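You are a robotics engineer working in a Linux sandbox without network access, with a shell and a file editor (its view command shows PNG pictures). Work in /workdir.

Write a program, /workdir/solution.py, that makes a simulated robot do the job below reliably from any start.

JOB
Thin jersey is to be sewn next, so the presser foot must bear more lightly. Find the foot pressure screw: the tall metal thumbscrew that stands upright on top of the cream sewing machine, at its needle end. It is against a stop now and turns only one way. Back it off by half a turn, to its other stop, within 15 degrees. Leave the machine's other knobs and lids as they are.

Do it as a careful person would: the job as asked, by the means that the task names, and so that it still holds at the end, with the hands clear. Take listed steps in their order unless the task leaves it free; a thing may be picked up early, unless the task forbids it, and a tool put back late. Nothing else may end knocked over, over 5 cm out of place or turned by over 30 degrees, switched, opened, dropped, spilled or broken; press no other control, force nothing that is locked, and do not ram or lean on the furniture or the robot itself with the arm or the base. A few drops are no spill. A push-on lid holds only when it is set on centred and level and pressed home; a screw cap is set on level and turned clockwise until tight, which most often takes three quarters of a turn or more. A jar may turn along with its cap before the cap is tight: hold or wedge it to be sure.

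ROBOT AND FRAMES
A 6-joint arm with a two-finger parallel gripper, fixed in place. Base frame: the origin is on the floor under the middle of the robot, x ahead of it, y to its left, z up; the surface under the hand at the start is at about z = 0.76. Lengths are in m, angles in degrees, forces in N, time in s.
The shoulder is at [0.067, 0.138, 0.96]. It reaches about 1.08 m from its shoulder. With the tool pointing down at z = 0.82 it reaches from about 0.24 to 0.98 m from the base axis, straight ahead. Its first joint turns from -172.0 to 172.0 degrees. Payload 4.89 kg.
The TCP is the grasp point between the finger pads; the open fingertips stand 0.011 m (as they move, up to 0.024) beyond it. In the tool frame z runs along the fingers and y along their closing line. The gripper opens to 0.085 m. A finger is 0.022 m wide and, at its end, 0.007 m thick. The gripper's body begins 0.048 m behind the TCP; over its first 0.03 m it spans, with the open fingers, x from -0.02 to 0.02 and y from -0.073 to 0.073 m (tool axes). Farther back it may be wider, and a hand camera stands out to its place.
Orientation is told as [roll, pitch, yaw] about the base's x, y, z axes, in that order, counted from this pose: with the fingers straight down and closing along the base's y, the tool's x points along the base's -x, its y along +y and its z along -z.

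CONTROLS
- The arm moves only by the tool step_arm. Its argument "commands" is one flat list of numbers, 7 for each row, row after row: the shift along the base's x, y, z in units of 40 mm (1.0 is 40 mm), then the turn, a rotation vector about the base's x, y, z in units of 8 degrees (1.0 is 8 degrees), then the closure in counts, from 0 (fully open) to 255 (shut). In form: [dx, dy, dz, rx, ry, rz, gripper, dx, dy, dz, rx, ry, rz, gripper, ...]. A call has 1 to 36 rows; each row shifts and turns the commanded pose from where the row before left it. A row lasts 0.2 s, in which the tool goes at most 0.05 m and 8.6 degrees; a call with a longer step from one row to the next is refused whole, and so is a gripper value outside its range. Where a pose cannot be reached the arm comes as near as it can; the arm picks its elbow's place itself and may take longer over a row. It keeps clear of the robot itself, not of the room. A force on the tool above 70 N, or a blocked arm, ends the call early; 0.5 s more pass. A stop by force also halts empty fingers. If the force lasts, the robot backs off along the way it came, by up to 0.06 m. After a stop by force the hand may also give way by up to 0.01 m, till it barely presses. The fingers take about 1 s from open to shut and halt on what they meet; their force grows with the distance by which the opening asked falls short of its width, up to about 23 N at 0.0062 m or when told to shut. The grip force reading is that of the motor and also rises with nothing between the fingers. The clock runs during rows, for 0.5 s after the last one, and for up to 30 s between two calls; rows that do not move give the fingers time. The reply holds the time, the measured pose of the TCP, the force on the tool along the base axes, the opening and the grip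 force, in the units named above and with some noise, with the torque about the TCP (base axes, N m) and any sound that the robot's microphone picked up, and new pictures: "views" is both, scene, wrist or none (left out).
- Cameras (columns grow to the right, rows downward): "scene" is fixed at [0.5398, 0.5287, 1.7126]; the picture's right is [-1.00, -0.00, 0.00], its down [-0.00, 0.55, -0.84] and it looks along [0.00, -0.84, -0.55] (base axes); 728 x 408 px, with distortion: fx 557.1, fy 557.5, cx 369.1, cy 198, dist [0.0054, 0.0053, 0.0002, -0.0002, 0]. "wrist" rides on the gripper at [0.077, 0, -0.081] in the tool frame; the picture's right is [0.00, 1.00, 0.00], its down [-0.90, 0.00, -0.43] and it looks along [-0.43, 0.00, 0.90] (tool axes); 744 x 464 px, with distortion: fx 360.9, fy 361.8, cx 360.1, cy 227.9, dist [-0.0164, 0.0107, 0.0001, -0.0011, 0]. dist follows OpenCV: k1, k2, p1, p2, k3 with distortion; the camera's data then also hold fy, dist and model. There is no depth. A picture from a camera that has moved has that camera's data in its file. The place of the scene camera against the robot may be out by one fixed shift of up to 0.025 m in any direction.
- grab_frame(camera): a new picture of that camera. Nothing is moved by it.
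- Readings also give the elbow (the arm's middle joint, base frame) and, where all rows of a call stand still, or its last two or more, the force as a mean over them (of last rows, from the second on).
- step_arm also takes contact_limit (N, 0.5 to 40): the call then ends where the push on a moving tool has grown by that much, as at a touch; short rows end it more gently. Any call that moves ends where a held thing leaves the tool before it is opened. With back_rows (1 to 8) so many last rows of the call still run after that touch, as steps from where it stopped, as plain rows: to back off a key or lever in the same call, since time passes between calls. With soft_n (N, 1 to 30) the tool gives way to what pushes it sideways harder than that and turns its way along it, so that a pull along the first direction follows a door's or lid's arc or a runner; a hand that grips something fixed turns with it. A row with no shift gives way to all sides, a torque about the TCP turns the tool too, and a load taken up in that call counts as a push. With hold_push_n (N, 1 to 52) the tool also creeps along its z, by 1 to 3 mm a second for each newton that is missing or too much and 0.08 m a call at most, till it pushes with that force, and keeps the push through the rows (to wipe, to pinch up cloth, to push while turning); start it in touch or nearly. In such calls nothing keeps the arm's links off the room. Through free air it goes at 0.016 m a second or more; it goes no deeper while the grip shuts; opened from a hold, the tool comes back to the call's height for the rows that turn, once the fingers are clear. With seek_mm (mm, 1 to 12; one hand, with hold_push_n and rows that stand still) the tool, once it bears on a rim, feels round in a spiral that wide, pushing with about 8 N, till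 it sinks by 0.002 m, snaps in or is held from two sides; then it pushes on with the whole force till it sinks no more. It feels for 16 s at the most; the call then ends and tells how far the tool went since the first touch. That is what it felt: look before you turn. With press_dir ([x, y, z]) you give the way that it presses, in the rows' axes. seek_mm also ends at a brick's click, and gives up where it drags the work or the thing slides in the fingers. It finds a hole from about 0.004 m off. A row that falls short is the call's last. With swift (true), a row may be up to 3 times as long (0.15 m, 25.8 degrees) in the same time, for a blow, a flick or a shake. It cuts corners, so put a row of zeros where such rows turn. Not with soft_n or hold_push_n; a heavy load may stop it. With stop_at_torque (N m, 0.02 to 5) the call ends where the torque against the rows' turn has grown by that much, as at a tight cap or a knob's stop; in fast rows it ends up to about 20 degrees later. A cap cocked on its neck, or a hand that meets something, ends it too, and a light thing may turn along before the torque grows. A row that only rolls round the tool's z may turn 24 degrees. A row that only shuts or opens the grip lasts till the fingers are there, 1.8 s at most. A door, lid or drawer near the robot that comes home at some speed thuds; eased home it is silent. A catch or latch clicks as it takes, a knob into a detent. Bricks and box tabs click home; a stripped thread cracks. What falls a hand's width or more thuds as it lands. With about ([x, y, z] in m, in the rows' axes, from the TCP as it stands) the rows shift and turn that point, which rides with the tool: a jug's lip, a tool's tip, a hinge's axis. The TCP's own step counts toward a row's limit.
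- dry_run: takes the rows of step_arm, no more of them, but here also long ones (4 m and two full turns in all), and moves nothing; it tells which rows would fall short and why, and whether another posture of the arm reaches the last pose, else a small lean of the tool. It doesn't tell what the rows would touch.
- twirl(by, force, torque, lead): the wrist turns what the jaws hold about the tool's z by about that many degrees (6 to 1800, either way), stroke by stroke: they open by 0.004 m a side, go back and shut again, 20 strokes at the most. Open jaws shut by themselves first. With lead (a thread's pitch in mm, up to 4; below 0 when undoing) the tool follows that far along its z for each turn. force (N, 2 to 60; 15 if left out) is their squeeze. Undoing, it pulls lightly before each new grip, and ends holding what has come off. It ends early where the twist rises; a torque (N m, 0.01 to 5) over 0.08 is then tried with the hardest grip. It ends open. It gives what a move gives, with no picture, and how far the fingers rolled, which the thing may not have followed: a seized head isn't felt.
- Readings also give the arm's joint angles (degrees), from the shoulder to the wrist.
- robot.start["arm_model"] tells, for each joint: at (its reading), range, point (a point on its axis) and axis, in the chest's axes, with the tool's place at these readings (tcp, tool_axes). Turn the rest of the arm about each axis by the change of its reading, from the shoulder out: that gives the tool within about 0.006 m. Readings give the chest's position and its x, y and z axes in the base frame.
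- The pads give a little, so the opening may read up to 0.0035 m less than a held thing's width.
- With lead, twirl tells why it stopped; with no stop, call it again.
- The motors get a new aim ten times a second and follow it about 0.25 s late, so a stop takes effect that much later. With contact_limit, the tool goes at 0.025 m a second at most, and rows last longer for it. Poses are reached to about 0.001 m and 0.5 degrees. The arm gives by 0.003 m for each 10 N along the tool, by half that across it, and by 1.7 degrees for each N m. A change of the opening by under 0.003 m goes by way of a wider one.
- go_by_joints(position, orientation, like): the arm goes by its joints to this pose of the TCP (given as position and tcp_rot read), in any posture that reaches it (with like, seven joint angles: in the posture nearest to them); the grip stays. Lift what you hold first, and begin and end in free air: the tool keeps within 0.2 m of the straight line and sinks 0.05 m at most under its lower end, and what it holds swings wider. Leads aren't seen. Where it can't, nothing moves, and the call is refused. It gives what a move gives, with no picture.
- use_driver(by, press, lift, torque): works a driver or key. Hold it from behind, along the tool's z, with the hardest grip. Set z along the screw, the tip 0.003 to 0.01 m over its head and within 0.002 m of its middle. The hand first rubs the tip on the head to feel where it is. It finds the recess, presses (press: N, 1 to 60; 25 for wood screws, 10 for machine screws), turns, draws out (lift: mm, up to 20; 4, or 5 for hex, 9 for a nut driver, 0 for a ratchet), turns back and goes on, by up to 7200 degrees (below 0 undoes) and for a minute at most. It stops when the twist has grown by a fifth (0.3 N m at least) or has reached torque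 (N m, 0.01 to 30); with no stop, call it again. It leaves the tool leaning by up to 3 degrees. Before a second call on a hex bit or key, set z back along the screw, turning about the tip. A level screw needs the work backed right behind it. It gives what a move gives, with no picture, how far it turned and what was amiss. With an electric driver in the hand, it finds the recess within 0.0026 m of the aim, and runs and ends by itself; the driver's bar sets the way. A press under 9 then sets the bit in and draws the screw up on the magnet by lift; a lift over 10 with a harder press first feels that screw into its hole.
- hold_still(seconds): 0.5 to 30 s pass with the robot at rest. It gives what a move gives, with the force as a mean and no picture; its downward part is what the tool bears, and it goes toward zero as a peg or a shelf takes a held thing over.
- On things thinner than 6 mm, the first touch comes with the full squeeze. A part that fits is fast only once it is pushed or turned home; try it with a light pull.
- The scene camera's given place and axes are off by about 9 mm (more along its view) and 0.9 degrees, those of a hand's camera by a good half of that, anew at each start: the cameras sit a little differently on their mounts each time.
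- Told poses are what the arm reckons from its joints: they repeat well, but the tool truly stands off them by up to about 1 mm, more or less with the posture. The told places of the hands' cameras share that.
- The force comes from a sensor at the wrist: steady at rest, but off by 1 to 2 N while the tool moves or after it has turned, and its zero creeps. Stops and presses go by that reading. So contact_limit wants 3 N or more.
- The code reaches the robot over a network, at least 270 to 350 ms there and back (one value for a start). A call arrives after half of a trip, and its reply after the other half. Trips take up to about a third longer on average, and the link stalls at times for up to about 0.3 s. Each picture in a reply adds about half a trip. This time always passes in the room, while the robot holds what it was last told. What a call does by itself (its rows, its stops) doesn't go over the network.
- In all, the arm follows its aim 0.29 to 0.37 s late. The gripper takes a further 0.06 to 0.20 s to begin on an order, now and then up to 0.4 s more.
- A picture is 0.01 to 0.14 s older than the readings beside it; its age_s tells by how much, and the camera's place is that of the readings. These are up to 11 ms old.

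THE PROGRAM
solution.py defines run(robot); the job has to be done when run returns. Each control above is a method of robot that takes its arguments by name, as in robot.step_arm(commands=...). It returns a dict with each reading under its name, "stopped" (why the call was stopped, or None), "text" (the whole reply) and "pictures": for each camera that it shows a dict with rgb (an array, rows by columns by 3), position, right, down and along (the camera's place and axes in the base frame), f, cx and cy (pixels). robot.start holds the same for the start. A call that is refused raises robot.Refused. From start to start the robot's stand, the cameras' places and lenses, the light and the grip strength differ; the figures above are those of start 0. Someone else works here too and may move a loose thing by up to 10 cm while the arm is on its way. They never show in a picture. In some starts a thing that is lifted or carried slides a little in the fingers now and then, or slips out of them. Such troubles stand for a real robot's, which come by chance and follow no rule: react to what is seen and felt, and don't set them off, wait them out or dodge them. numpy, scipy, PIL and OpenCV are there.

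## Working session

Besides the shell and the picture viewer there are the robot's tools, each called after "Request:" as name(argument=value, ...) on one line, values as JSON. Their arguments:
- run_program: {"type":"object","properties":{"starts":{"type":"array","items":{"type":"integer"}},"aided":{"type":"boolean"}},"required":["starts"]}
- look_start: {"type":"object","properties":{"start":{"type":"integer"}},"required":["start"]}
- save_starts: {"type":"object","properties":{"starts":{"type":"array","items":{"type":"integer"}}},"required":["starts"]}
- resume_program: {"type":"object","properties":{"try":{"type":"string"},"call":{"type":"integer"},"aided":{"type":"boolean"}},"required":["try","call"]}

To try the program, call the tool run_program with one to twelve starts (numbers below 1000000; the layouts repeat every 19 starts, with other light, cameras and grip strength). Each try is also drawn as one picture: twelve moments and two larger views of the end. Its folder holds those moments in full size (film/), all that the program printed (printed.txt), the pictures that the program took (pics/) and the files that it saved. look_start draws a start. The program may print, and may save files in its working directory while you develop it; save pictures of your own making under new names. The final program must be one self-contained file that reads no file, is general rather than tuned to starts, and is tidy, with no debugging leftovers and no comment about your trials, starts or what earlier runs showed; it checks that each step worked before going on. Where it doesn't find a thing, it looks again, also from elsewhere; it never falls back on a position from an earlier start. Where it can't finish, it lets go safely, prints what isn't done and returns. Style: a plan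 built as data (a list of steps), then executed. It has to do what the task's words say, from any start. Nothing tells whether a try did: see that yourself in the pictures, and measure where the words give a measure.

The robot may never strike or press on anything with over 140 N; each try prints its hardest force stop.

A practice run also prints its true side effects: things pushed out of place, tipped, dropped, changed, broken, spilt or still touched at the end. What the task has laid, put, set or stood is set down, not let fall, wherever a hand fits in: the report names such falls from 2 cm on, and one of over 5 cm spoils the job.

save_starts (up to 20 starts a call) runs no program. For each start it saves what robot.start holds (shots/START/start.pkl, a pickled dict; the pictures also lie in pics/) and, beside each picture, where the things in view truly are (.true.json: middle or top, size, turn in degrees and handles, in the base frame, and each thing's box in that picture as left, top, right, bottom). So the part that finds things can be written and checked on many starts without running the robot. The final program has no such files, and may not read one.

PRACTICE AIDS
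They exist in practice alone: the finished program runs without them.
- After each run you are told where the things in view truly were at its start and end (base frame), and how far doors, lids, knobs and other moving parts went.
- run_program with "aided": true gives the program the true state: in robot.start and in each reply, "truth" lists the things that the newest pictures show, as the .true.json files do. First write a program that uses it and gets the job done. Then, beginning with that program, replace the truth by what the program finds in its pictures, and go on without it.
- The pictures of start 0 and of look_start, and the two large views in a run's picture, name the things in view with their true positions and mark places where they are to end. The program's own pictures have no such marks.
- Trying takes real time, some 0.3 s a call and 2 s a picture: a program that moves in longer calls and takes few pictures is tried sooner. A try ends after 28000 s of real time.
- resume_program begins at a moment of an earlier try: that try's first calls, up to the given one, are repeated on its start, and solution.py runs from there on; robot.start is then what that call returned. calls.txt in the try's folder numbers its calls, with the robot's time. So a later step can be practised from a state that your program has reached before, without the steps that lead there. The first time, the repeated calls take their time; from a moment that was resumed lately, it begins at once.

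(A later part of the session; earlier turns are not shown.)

View /workdir/runs/015_start206/film.png

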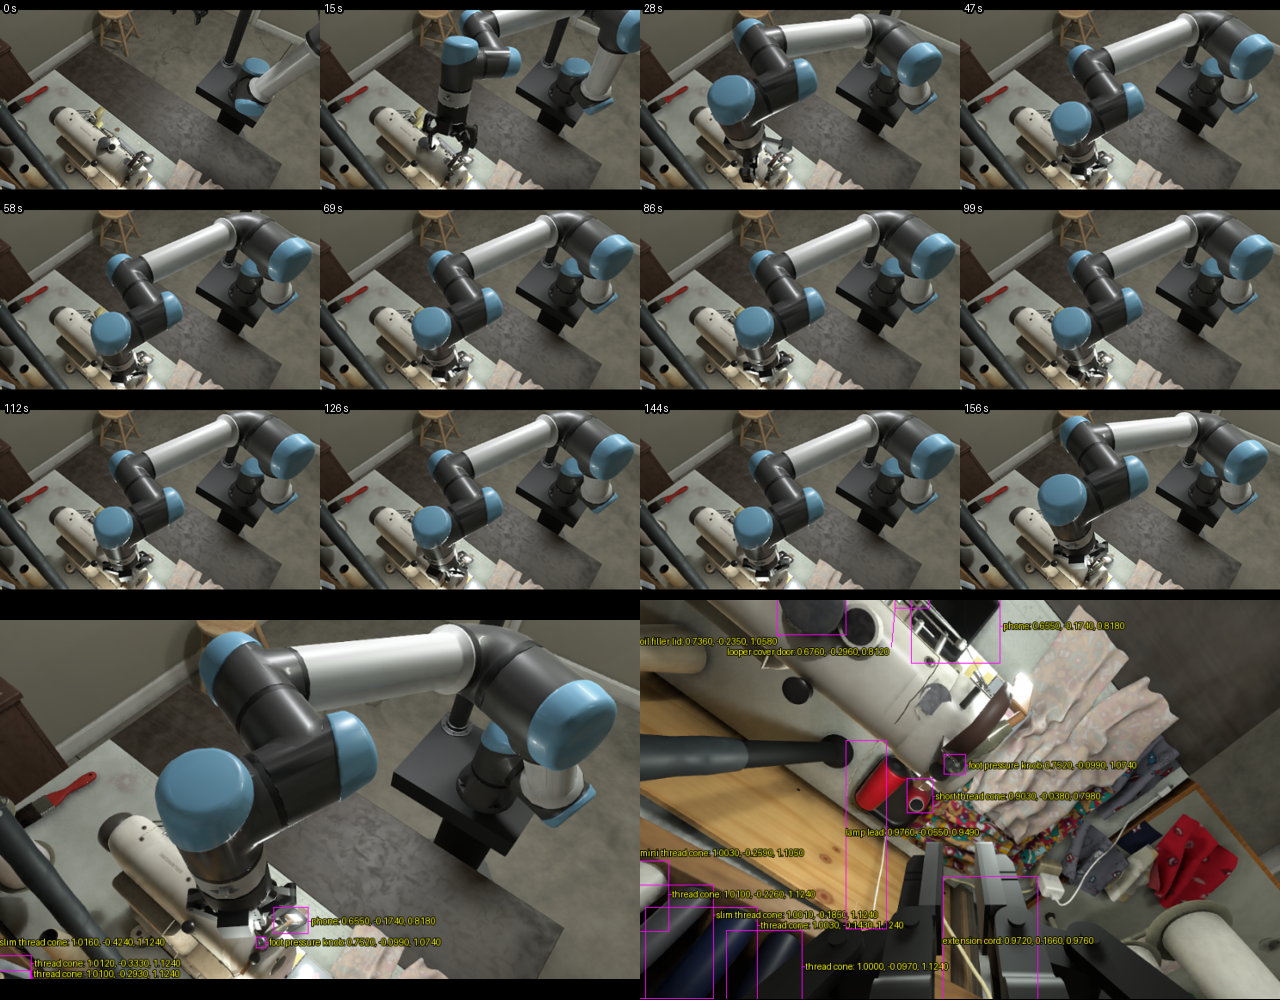

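Request:
run_program(starts=[3043,7737,15015,28791,46462,90334,123452,271828,314159,577215,808017,999331])

```text
start 3043: the program ran to its end; ended at 141 s after 59 calls; force stops 0; side effects: none; picture: runs/016_start3043/film.png
truly, at the start (base frame, m): foot pressure knob middle [0.752, -0.149, 1.074], turned to 0.0 degrees (shut 0.0, open 180.0)
truly, at the end (base frame, m): foot pressure knob middle [0.752, -0.149, 1.074], turned to 177.3 degrees (shut 0.0, open 180.0); oil filler lid middle [0.736, -0.285, 1.058], turned to -0.0 degrees (shut 0.0, open 110.0); thread cone middle [1.0, -0.147, 1.124], turned 20.0 degrees; thread cone middle [1.003, -0.193, 1.124], turned 67.0 degrees; thread cone middle [0.994, -0.047, 1.124], turned -74.0 degrees; slim thread cone middle [1.001, -0.234, 1.124], turned 114.0 degrees; slim thread cone middle [0.989, -0.012, 1.124], turned -121.0 degrees; thread cone middle [1.01, -0.276, 1.124], turned 161.0 degrees; thread cone middle [0.992, 0.025, 1.124], turned -168.0 degrees; slim thread cone middle [0.985, 0.062, 1.124], turned 145.0 degrees; slim thread cone middle [0.981, 0.093, 1.124], turned 98.0 degrees; lamp lead middle [0.976, -0.105, 0.949]; extension cord plug middle [0.966, 0.135, 1.38], turned -90.0 degrees; thread cone middle [0.98, 0.181, 1.124], turned 51.0 degrees; phone middle [0.655, -0.224, 0.818], turned 90.0 degrees; extension cord middle [0.972, 0.116, 0.976]
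truly, parts that move: foot pressure knob turns from 0 (shut) to 180 (open) degrees: 0 at the start, 0 to 177.5 on the way, 177.3 at the end; oil filler lid turns from 0 (shut) to 110 (open) degrees: -0 at the start, -0 to -0 on the way, -0 at the end; presser foot lever turns from 0 (shut) to 70 (open) degrees: -0 at the start, -0 to -0 on the way, -0 at the end; left needle tension knob turns from 0 (shut) to 180 (open) degrees: 90 at the start, 90 to 90 on the way, 90 at the end; middle needle tension knob turns from 0 (shut) to 180 (open) degrees: 90 at the start, 90 to 90 on the way, 90 at the end; presser foot slides from 0 (shut) to 8 (open) mm: -0 at the start, -0 to -0 on the way, -0 at the end
The foot pressure screw is backed off to its other stop.

start 7737: the program ran to its end; ended at 138 s after 59 calls; force stops 0; side effects: none; picture: runs/016_start7737/film.png
truly, at the start (base frame, m): foot pressure knob middle [0.752, -0.049, 1.074], turned to 0.0 degrees (shut 0.0, open 180.0)
truly, at the end (base frame, m): foot pressure knob middle [0.752, -0.049, 1.074], turned to 177.6 degrees (shut 0.0, open 180.0); oil filler lid middle [0.736, -0.185, 1.058], turned to -0.0 degrees (shut 0.0, open 110.0); thread cone middle [1.0, -0.047, 1.124], turned 20.0 degrees; thread cone middle [0.998, -0.006, 1.124], turned -27.0 degrees; thread cone middle [1.003, -0.093, 1.124], turned 67.0 degrees; thread cone middle [0.994, 0.053, 1.124], turned -74.0 degrees; slim thread cone middle [1.001, -0.135, 1.124], turned 114.0 degrees; slim thread cone middle [0.989, 0.088, 1.124], turned -121.0 degrees; thread cone middle [1.01, -0.176, 1.124], turned 161.0 degrees; thread cone middle [0.993, 0.124, 1.124], turned -168.0 degrees; presser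 foot lever middle [0.812, -0.03, 0.904], turned to -0.0 degrees (shut 0.0, open 70.0); slim thread cone middle [0.985, 0.162, 1.124], turned 145.0 degrees; slim thread cone middle [0.981, 0.192, 1.124], turned 98.0 degrees; lamp lead middle [0.976, -0.005, 0.949]; thread cone middle [0.98, 0.28, 1.124], turned 51.0 degrees; phone middle [0.655, -0.124, 0.818], turned 90.0 degrees
truly, parts that move: foot pressure knob turns from 0 (shut) to 180 (open) degrees: 0 at the start, 0 to 177.7 on the way, 177.6 at the end; oil filler lid turns from 0 (shut) to 110 (open) degrees: -0 at the start, -0 to -0 on the way, -0 at the end; presser foot lever turns from 0 (shut) to 70 (open) degrees: -0 at the start, -0 to -0 on the way, -0 at the end; left needle tension knob turns from 0 (shut) to 180 (open) degrees: 90 at the start, 90 to 90 on the way, 90 at the end; middle needle tension knob turns from 0 (shut) to 180 (open) degrees: 90 at the start, 90 to 90 on the way, 90 at the end
The foot pressure screw is backed off to its other stop.

start 15015: the program ran to its end; ended at 142 s after 59 calls; force stops 0; side effects: none; picture: runs/016_start15015/film.png
truly, at the start (base frame, m): foot pressure knob middle [0.752, -0.099, 1.074], turned to 0.0 degrees (shut 0.0, open 180.0)
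truly, at the end (base frame, m): foot pressure knob middle [0.752, -0.099, 1.074], turned to 178.3 degrees (shut 0.0, open 180.0); oil filler lid middle [0.736, -0.235, 1.058], turned to -0.0 degrees (shut 0.0, open 110.0); thread cone middle [1.0, -0.097, 1.124], turned 20.0 degrees; thread cone middle [0.998, -0.056, 1.124], turned -27.0 degrees; thread cone middle [1.003, -0.143, 1.124], turned 67.0 degrees; thread cone middle [0.994, 0.003, 1.124], turned -74.0 degrees; slim thread cone middle [1.001, -0.184, 1.124], turned 114.0 degrees; slim thread cone middle [0.989, 0.038, 1.124], turned -121.0 degrees; thread cone middle [1.01, -0.226, 1.124], turned 161.0 degrees; mini thread cone middle [1.003, -0.259, 1.105], turned -152.0 degrees; left needle tension knob middle [0.658, -0.353, 1.031], turned to 90.0 degrees (shut 0.0, open 180.0); thread cone middle [1.01, -0.293, 1.124], turned -105.0 degrees; lamp lead middle [0.976, -0.055, 0.949]; thread cone middle [1.013, -0.333, 1.124], turned -58.0 degrees; middle needle tension knob middle [0.658, -0.375, 0.979], turned to 90.0 degrees (shut 0.0, open 180.0); phone middle [0.655, -0.174, 0.818], turned 90.0 degrees
truly, parts that move: foot pressure knob turns from 0 (shut) to 180 (open) degrees: 0 at the start, 0 to 178.3 on the way, 178.3 at the end; oil filler lid turns from 0 (shut) to 110 (open) degrees: -0 at the start, -0 to -0 on the way, -0 at the end; left needle tension knob turns from 0 (shut) to 180 (open) degrees: 90 at the start, 90 to 90 on the way, 90 at the end; middle needle tension knob turns from 0 (shut) to 180 (open) degrees: 90 at the start, 90 to 90 on the way, 90 at the end; presser foot lever turns from 0 (shut) to 70 (open) degrees: -0 at the start, -0 to -0 on the way, -0 at the end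; right needle tension knob turns from 0 (shut) to 180 (open) degrees: 90 at the start, 90 to 90 on the way, 90 at the end; presser foot slides from 0 (shut) to 8 (open) mm: -0 at the start, -0 to -0 on the way, -0 at the end
The foot pressure screw is backed off to its other stop.

start 28791: the program ran to its end; ended at 153 s after 59 calls; force stops 0; side effects: none; picture: runs/016_start28791/film.png
truly, at the start (base frame, m): foot pressure knob middle [0.752, -0.149, 1.074], turned to 0.0 degrees (shut 0.0, open 180.0)
truly, at the end (base frame, m): foot pressure knob middle [0.752, -0.149, 1.074], turned to 177.8 degrees (shut 0.0, open 180.0); oil filler lid middle [0.736, -0.285, 1.058], turned to -0.0 degrees (shut 0.0, open 110.0); thread cone middle [1.0, -0.147, 1.124], turned 20.0 degrees; thread cone middle [1.003, -0.193, 1.124], turned 67.0 degrees; slim thread cone middle [1.001, -0.235, 1.124], turned 114.0 degrees; thread cone middle [1.01, -0.276, 1.124], turned 161.0 degrees; thread cone middle [0.993, 0.024, 1.124], turned -168.0 degrees; mini thread cone middle [1.003, -0.309, 1.105], turned -152.0 degrees; slim thread cone middle [0.985, 0.062, 1.124], turned 145.0 degrees; needle bar middle [0.738, -0.152, 0.883], slid to 0.0 (shut 0.0, open 0.018); thread cone middle [1.01, -0.343, 1.124], turned -105.0 degrees; slim thread cone middle [0.981, 0.092, 1.124], turned 98.0 degrees; lamp lead middle [0.976, -0.105, 0.949]; presser foot middle [0.747, -0.152, 0.853], slid to -0.0 (shut 0.0, open 0.008); thread cone middle [1.012, -0.383, 1.124], turned -58.0 degrees; extension cord plug middle [0.966, 0.135, 1.38], turned -90.0 degrees
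truly, parts that move: foot pressure knob turns from 0 (shut) to 180 (open) degrees: 0 at the start, 0 to 177.9 on the way, 177.8 at the end; oil filler lid turns from 0 (shut) to 110 (open) degrees: -0 at the start, -0 to -0 on the way, -0 at the end; needle bar slides from 0 (shut) to 18 (open) mm: 0 at the start, 0 to 0 on the way, 0 at the end; presser foot slides from 0 (shut) to 8 (open) mm: -0 at the start, -0 to -0 on the way, -0 at the end; presser foot lever turns from 0 (shut) to 70 (open) degrees: -0 at the start, -0 to -0 on the way, -0 at the end; left needle tension knob turns from 0 (shut) to 180 (open) degrees: 90 at the start, 90 to 90 on the way, 90 at the end
The foot pressure screw is backed off to its other stop.

start 46462: the program ran to its end; ended at 142 s after 59 calls; force stops 0; side effects: none; picture: runs/016_start46462/film.png
truly, at the start (base frame, m): foot pressure knob middle [0.752, -0.049, 1.074], turned to 0.0 degrees (shut 0.0, open 180.0)
truly, at the end (base frame, m): foot pressure knob middle [0.752, -0.049, 1.074], turned to 177.8 degrees (shut 0.0, open 180.0); oil filler lid middle [0.736, -0.185, 1.058], turned to -0.0 degrees (shut 0.0, open 110.0); thread cone middle [1.0, -0.047, 1.124], turned 20.0 degrees; thread cone middle [1.003, -0.093, 1.124], turned 67.0 degrees; slim thread cone middle [1.001, -0.134, 1.124], turned 114.0 degrees; thread cone middle [1.01, -0.176, 1.124], turned 161.0 degrees; lamp adapter middle [1.033, 0.05, 1.33], turned -90.0 degrees; mini thread cone middle [1.003, -0.209, 1.105], turned -152.0 degrees; slim thread cone middle [0.985, 0.162, 1.124], turned 145.0 degrees; needle bar middle [0.738, -0.052, 0.883], slid to 0.0 (shut 0.0, open 0.018); thread cone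 middle [1.01, -0.243, 1.124], turned -105.0 degrees; slim thread cone middle [0.981, 0.193, 1.124], turned 98.0 degrees; lamp lead middle [0.976, -0.005, 0.949]; presser foot middle [0.747, -0.051, 0.853], slid to -0.0 (shut 0.0, open 0.008); thread cone middle [1.013, -0.283, 1.124], turned -58.0 degrees; extension cord plug middle [0.966, 0.235, 1.38], turned -90.0 degrees
truly, parts that move: foot pressure knob turns from 0 (shut) to 180 (open) degrees: 0 at the start, 0 to 177.9 on the way, 177.8 at the end; oil filler lid turns from 0 (shut) to 110 (open) degrees: -0 at the start, -0 to -0 on the way, -0 at the end; needle bar slides from 0 (shut) to 18 (open) mm: 0 at the start, 0 to 0 on the way, 0 at the end; presser foot slides from 0 (shut) to 8 (open) mm: -0 at the start, -0 to -0 on the way, -0 at the end; presser foot lever turns from 0 (shut) to 70 (open) degrees: -0 at the start, -0 to -0 on the way, -0 at the end; left needle tension knob turns from 0 (shut) to 180 (open) degrees: 90 at the start, 90 to 90 on the way, 90 at the end
The foot pressure screw is backed off to its other stop.

start 90334: the program ran to its end; ended at 149 s after 59 calls; force stops 0; side effects: none; picture: runs/016_start90334/film.png
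truly, at the start (base frame, m): foot pressure knob middle [0.752, -0.099, 1.074], turned to 0.0 degrees (shut 0.0, open 180.0)
truly, at the end (base frame, m): foot pressure knob middle [0.752, -0.099, 1.074], turned to 177.1 degrees (shut 0.0, open 180.0); oil filler lid middle [0.736, -0.235, 1.058], turned to -0.0 degrees (shut 0.0, open 110.0); thread cone middle [1.0, -0.097, 1.124], turned 20.0 degrees; thread cone middle [0.998, -0.056, 1.124], turned -27.0 degrees; thread cone middle [1.003, -0.143, 1.124], turned 67.0 degrees; thread cone middle [0.994, 0.003, 1.124], turned -74.0 degrees; slim thread cone middle [1.001, -0.185, 1.124], turned 114.0 degrees; slim thread cone middle [0.989, 0.038, 1.124], turned -121.0 degrees; thread cone middle [1.01, -0.226, 1.124], turned 161.0 degrees; thread cone middle [0.993, 0.074, 1.124], turned -168.0 degrees; lamp adapter middle [1.033, 0.0, 1.33], turned -90.0 degrees; mini thread cone middle [1.003, -0.259, 1.105], turned -152.0 degrees; slim thread cone middle [0.985, 0.112, 1.124], turned 145.0 degrees; slim thread cone middle [0.981, 0.142, 1.124], turned 98.0 degrees; lamp lead middle [0.976, -0.055, 0.949]; extension cord plug middle [0.966, 0.185, 1.38], turned -90.0 degrees
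truly, parts that move: foot pressure knob turns from 0 (shut) to 180 (open) degrees: 0 at the start, 0 to 177.6 on the way, 177.1 at the end; left needle tension knob turns from 0 (shut) to 180 (open) degrees: 90 at the start, 90 to 90 on the way, 90 at the end; oil filler lid turns from 0 (shut) to 110 (open) degrees: -0 at the start, -0 to -0 on the way, -0 at the end; presser foot lever turns from 0 (shut) to 70 (open) degrees: -0 at the start, -0 to -0 on the way, -0 at the end; presser foot slides from 0 (shut) to 8 (open) mm: -0 at the start, -0 to -0 on the way, -0 at the end
The foot pressure screw is backed off to its other stop.

start 123452: the program ran to its end; ended at 148 s after 59 calls; force stops 0; side effects: none; picture: runs/016_start123452/film.png
truly, at the start (base frame, m): foot pressure knob middle [0.752, -0.149, 1.074], turned to 0.0 degrees (shut 0.0, open 180.0)
truly, at the end (base frame, m): foot pressure knob middle [0.752, -0.149, 1.074], turned to 177.6 degrees (shut 0.0, open 180.0); oil filler lid middle [0.736, -0.285, 1.058], turned to -0.0 degrees (shut 0.0, open 110.0); thread cone middle [1.0, -0.147, 1.124], turned 20.0 degrees; thread cone middle [0.998, -0.106, 1.124], turned -27.0 degrees; thread cone middle [1.003, -0.193, 1.124], turned 67.0 degrees; thread cone middle [0.994, -0.047, 1.124], turned -74.0 degrees; slim thread cone middle [1.001, -0.235, 1.124], turned 114.0 degrees; slim thread cone middle [0.989, -0.012, 1.124], turned -121.0 degrees; thread cone middle [1.01, -0.276, 1.124], turned 161.0 degrees; thread cone middle [0.993, 0.024, 1.124], turned -168.0 degrees; slim thread cone middle [0.985, 0.062, 1.124], turned 145.0 degrees; slim thread cone middle [0.981, 0.092, 1.124], turned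 98.0 degrees; lamp lead middle [0.976, -0.105, 0.949]; extension cord plug middle [0.966, 0.135, 1.38], turned -90.0 degrees; thread cone middle [0.98, 0.18, 1.124], turned 51.0 degrees; phone middle [0.655, -0.224, 0.818], turned 90.0 degrees
truly, parts that move: foot pressure knob turns from 0 (shut) to 180 (open) degrees: 0 at the start, 0 to 177.6 on the way, 177.6 at the end; oil filler lid turns from 0 (shut) to 110 (open) degrees: -0 at the start, -0 to -0 on the way, -0 at the end; presser foot lever turns from 0 (shut) to 70 (open) degrees: -0 at the start, -0 to -0 on the way, -0 at the end; left needle tension knob turns from 0 (shut) to 180 (open) degrees: 90 at the start, 90 to 90 on the way, 90 at the end; middle needle tension knob turns from 0 (shut) to 180 (open) degrees: 90 at the start, 90 to 90 on the way, 90 at the end; right needle tension knob turns from 0 (shut) to 180 (open) degrees: 90 at the start, 90 to 90 on the way, 90 at the end; presser foot slides from 0 (shut) to 8 (open) mm: -0 at the start, -0 to -0 on the way, -0 at the end
The foot pressure screw is backed off to its other stop.

start 271828: the program ran to its end; ended at 145 s after 59 calls; force stops 0; side effects: none; picture: runs/016_start271828/film.png
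truly, at the start (base frame, m): foot pressure knob middle [0.752, -0.099, 1.074], turned to 0.0 degrees (shut 0.0, open 180.0)
truly, at the end (base frame, m): foot pressure knob middle [0.752, -0.099, 1.074], turned to 176.6 degrees (shut 0.0, open 180.0); oil filler lid middle [0.736, -0.235, 1.058], turned to -0.0 degrees (shut 0.0, open 110.0); thread cone middle [1.0, -0.097, 1.124], turned 20.0 degrees; thread cone middle [0.998, -0.056, 1.124], turned -27.0 degrees; thread cone middle [1.003, -0.143, 1.124], turned 67.0 degrees; thread cone middle [0.994, 0.003, 1.124], turned -74.0 degrees; slim thread cone middle [1.001, -0.185, 1.124], turned 114.0 degrees; slim thread cone middle [0.989, 0.038, 1.124], turned -121.0 degrees; thread cone middle [1.01, -0.226, 1.124], turned 161.0 degrees; presser foot lever middle [0.812, -0.08, 0.904], turned to -0.0 degrees (shut 0.0, open 70.0); mini thread cone middle [1.003, -0.259, 1.105], turned -152.0 degrees; left needle tension knob middle [0.658, -0.353, 1.031], turned to 90.0 degrees (shut 0.0, open 180.0); thread cone middle [1.01, -0.293, 1.124], turned -105.0 degrees; lamp lead middle [0.976, -0.055, 0.949]; presser foot middle [0.747, -0.102, 0.853], slid to -0.0 (shut 0.0, open 0.008); thread cone middle [1.012, -0.333, 1.124], turned -58.0 degrees
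truly, parts that move: foot pressure knob turns from 0 (shut) to 180 (open) degrees: 0 at the start, 0 to 177.5 on the way, 176.6 at the end; oil filler lid turns from 0 (shut) to 110 (open) degrees: -0 at the start, -0 to -0 on the way, -0 at the end; left needle tension knob turns from 0 (shut) to 180 (open) degrees: 90 at the start, 90 to 90 on the way, 90 at the end; presser foot lever turns from 0 (shut) to 70 (open) degrees: -0 at the start, -0 to -0 on the way, -0 at the end; presser foot slides from 0 (shut) to 8 (open) mm: -0 at the start, -0 to -0 on the way, -0 at the end; middle needle tension knob turns from 0 (shut) to 180 (open) degrees: 90 at the start, 90 to 90 on the way, 90 at the end
The foot pressure screw is backed off to its other stop.

start 314159: the program ran to its end; ended at 140 s after 59 calls; force stops 0; side effects: none; picture: runs/016_start314159/film.png
truly, at the start (base frame, m): foot pressure knob middle [0.752, -0.049, 1.074], turned to 0.0 degrees (shut 0.0, open 180.0)
truly, at the end (base frame, m): foot pressure knob middle [0.752, -0.049, 1.074], turned to 177.2 degrees (shut 0.0, open 180.0); oil filler lid middle [0.736, -0.185, 1.058], turned to -0.0 degrees (shut 0.0, open 110.0); thread cone middle [1.0, -0.047, 1.124], turned 20.0 degrees; thread cone middle [0.998, -0.006, 1.124], turned -27.0 degrees; thread cone middle [1.003, -0.093, 1.124], turned 67.0 degrees; thread cone middle [0.994, 0.053, 1.124], turned -74.0 degrees; slim thread cone middle [1.001, -0.135, 1.124], turned 114.0 degrees; slim thread cone middle [0.989, 0.088, 1.124], turned -121.0 degrees; thread cone middle [0.993, 0.124, 1.124], turned -168.0 degrees; presser foot lever middle [0.812, -0.03, 0.904], turned to -0.0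 degrees (shut 0.0, open 70.0); lamp adapter middle [1.033, 0.05, 1.33], turned -90.0 degrees; slim thread cone middle [0.985, 0.162, 1.124], turned 145.0 degrees; slim thread cone middle [0.981, 0.192, 1.124], turned 98.0 degrees; lamp lead middle [0.976, -0.005, 0.949]; extension cord plug middle [0.966, 0.235, 1.38], turned -90.0 degrees; thread cone middle [0.98, 0.28, 1.124], turned 51.0 degrees
truly, parts that move: foot pressure knob turns from 0 (shut) to 180 (open) degrees: 0 at the start, 0 to 177.6 on the way, 177.2 at the end; oil filler lid turns from 0 (shut) to 110 (open) degrees: -0 at the start, -0 to -0 on the way, -0 at the end; presser foot lever turns from 0 (shut) to 70 (open) degrees: -0 at the start, -0 to -0 on the way, -0 at the end; left needle tension knob turns from 0 (shut) to 180 (open) degrees: 90 at the start, 90 to 90 on the way, 90 at the end; middle needle tension knob turns from 0 (shut) to 180 (open) degrees: 90 at the start, 90 to 90 on the way, 90 at the end
The foot pressure screw is backed off to its other stop.

start 577215: the program ran to its end; ended at 150 s after 59 calls; force stops 0; side effects: none; picture: runs/016_start577215/film.png
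truly, at the start (base frame, m): foot pressure knob middle [0.752, -0.099, 1.074], turned to 0.0 degrees (shut 0.0, open 180.0)
truly, at the end (base frame, m): foot pressure knob middle [0.752, -0.099, 1.074], turned to 177.7 degrees (shut 0.0, open 180.0); oil filler lid middle [0.736, -0.235, 1.058], turned to -0.0 degrees (shut 0.0, open 110.0); thread cone middle [1.0, -0.097, 1.124], turned 20.0 degrees; thread cone middle [0.998, -0.056, 1.124], turned -27.0 degrees; thread cone middle [1.003, -0.143, 1.124], turned 67.0 degrees; slim thread cone middle [1.001, -0.185, 1.124], turned 114.0 degrees; thread cone middle [1.01, -0.226, 1.124], turned 161.0 degrees; thread cone middle [0.993, 0.074, 1.124], turned -168.0 degrees; presser foot lever middle [0.812, -0.08, 0.904], turned to -0.0 degrees (shut 0.0, open 70.0); lamp adapter middle [1.033, 0.0, 1.33], turned -90.0 degrees; mini thread cone middle [1.003, -0.259, 1.105], turned -152.0 degrees; thread cone middle [1.01, -0.293, 1.124], turned -105.0 degrees; lamp lead middle [0.976, -0.055, 0.949]; presser foot middle [0.747, -0.102, 0.853], slid to -0.0 (shut 0.0, open 0.008); thread cone middle [1.012, -0.333, 1.124], turned -58.0 degrees; phone middle [0.655, -0.174, 0.818], turned 90.0 degrees
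truly, parts that move: foot pressure knob turns from 0 (shut) to 180 (open) degrees: 0 at the start, 0 to 178.9 on the way, 177.7 at the end; oil filler lid turns from 0 (shut) to 110 (open) degrees: -0 at the start, -0 to -0 on the way, -0 at the end; left needle tension knob turns from 0 (shut) to 180 (open) degrees: 90 at the start, 90 to 90 on the way, 90 at the end; presser foot lever turns from 0 (shut) to 70 (open) degrees: -0 at the start, -0 to -0 on the way, -0 at the end; presser foot slides from 0 (shut) to 8 (open) mm: -0 at the start, -0 to -0 on the way, -0 at the end; middle needle tension knob turns from 0 (shut) to 180 (open) degrees: 90 at the start, 90 to 90 on the way, 90 at the end
The foot pressure screw is backed off to its other stop.

start 808017: the program ran to its end; ended at 149 s after 59 calls; force stops 0; side effects: none; picture: runs/016_start808017/film.png
truly, at the start (base frame, m): foot pressure knob middle [0.752, -0.049, 1.074], turned to 0.0 degrees (shut 0.0, open 180.0); oil filler lid middle [0.736, -0.185, 1.058], turned to -0.0 degrees (shut 0.0, open 110.0); left needle tension knob middle [0.658, -0.303, 1.031], turned to 90.0 degrees (shut 0.0, open 180.0)
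truly, at the end (base frame, m): foot pressure knob middle [0.752, -0.049, 1.074], turned to 178.0 degrees (shut 0.0, open 180.0); oil filler lid middle [0.736, -0.185, 1.058], turned to -0.0 degrees (shut 0.0, open 110.0); thread cone middle [1.0, -0.047, 1.124], turned 20.0 degrees; thread cone middle [0.998, -0.006, 1.124], turned -27.0 degrees; thread cone middle [1.003, -0.093, 1.124], turned 67.0 degrees; thread cone middle [0.994, 0.053, 1.124], turned -74.0 degrees; slim thread cone middle [1.001, -0.135, 1.124], turned 114.0 degrees; slim thread cone middle [0.989, 0.088, 1.124], turned -121.0 degrees; thread cone middle [1.01, -0.176, 1.124], turned 161.0 degrees; thread cone middle [0.993, 0.124, 1.124], turned -168.0 degrees; presser foot lever middle [0.812, -0.03, 0.904], turned to -0.0 degrees (shut 0.0, open 70.0); lamp adapter middle [1.033, 0.05, 1.33], turned -90.0 degrees; mini thread cone middle [1.003, -0.209, 1.105], turned -152.0 degrees; slim thread cone middle [0.985, 0.162, 1.124], turned 145.0 degrees; left needle tension knob middle [0.658, -0.303, 1.031], turned to 90.0 degrees (shut 0.0, open 180.0); slim thread cone middle [0.981, 0.192, 1.124], turned 98.0 degrees
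truly, parts that move: foot pressure knob turns from 0 (shut) to 180 (open) degrees: 0 at the start, 0 to 178.1 on the way, 178 at the end; oil filler lid turns from 0 (shut) to 110 (open) degrees: -0 at the start, -0 to -0 on the way, -0 at the end; left needle tension knob turns from 0 (shut) to 180 (open) degrees: 90 at the start, 90 to 90 on the way, 90 at the end; presser foot lever turns from 0 (shut) to 70 (open) degrees: -0 at the start, -0 to -0 on the way, -0 at the end; middle needle tension knob turns from 0 (shut) to 180 (open) degrees: 90 at the start, 90 to 90 on the way, 90 at the end; presser foot slides from 0 (shut) to 8 (open) mm: -0 at the start, -0 to -0 on the way, -0 at the end
The foot pressure screw is backed off to its other stop.

start 999331: the program ran to its end; ended at 143 s after 59 calls; force stops 0; side effects: none; picture: runs/016_start999331/film.png
truly, at the start (base frame, m): foot pressure knob middle [0.752, -0.049, 1.074], turned to 0.0 degrees (shut 0.0, open 180.0)
truly, at the end (base frame, m): foot pressure knob middle [0.752, -0.049, 1.074], turned to 177.7 degrees (shut 0.0, open 180.0); oil filler lid middle [0.736, -0.185, 1.058], turned to -0.0 degrees (shut 0.0, open 110.0); thread cone middle [1.0, -0.047, 1.124], turned 20.0 degrees; thread cone middle [0.998, -0.006, 1.124], turned -27.0 degrees; thread cone middle [1.003, -0.093, 1.124], turned 67.0 degrees; thread cone middle [0.994, 0.053, 1.124], turned -74.0 degrees; slim thread cone middle [1.001, -0.135, 1.124], turned 114.0 degrees; slim thread cone middle [0.989, 0.088, 1.124], turned -121.0 degrees; thread cone middle [1.01, -0.176, 1.124], turned 161.0 degrees; thread cone middle [0.993, 0.124, 1.124], turned -168.0 degrees; presser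 foot lever middle [0.812, -0.03, 0.904], turned to -0.0 degrees (shut 0.0, open 70.0); slim thread cone middle [0.985, 0.162, 1.124], turned 145.0 degrees; slim thread cone middle [0.981, 0.192, 1.124], turned 98.0 degrees; lamp lead middle [0.976, -0.005, 0.949]; thread cone middle [0.98, 0.28, 1.124], turned 51.0 degrees; extension cord middle [0.972, 0.216, 0.976]
truly, parts that move: foot pressure knob turns from 0 (shut) to 180 (open) degrees: 0 at the start, 0 to 177.7 on the way, 177.7 at the end; oil filler lid turns from 0 (shut) to 110 (open) degrees: -0 at the start, -0 to -0 on the way, -0 at the end; left needle tension knob turns from 0 (shut) to 180 (open) degrees: 90 at the start, 90 to 90 on the way, 90 at the end; presser foot lever turns from 0 (shut) to 70 (open) degrees: -0 at the start, -0 to -0 on the way, -0 at the end; middle needle tension knob turns from 0 (shut) to 180 (open) degrees: 90 at the start, 90 to 90 on the way, 90 at the end
The foot pressure screw is backed off to its other stop.
```

```bash
cd /workdir && cmp solution.py runs/016_start999331/solution.py && echo identical; grep -nE 'DBG|truth|open\(|pickle|\.load' solution.py; grep -c . solution.py; cat runs/01[56]_*/printed.txt | sort | uniq -c
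```

```text
identical
397
     24 The foot pressure screw is backed off to its other stop.
```

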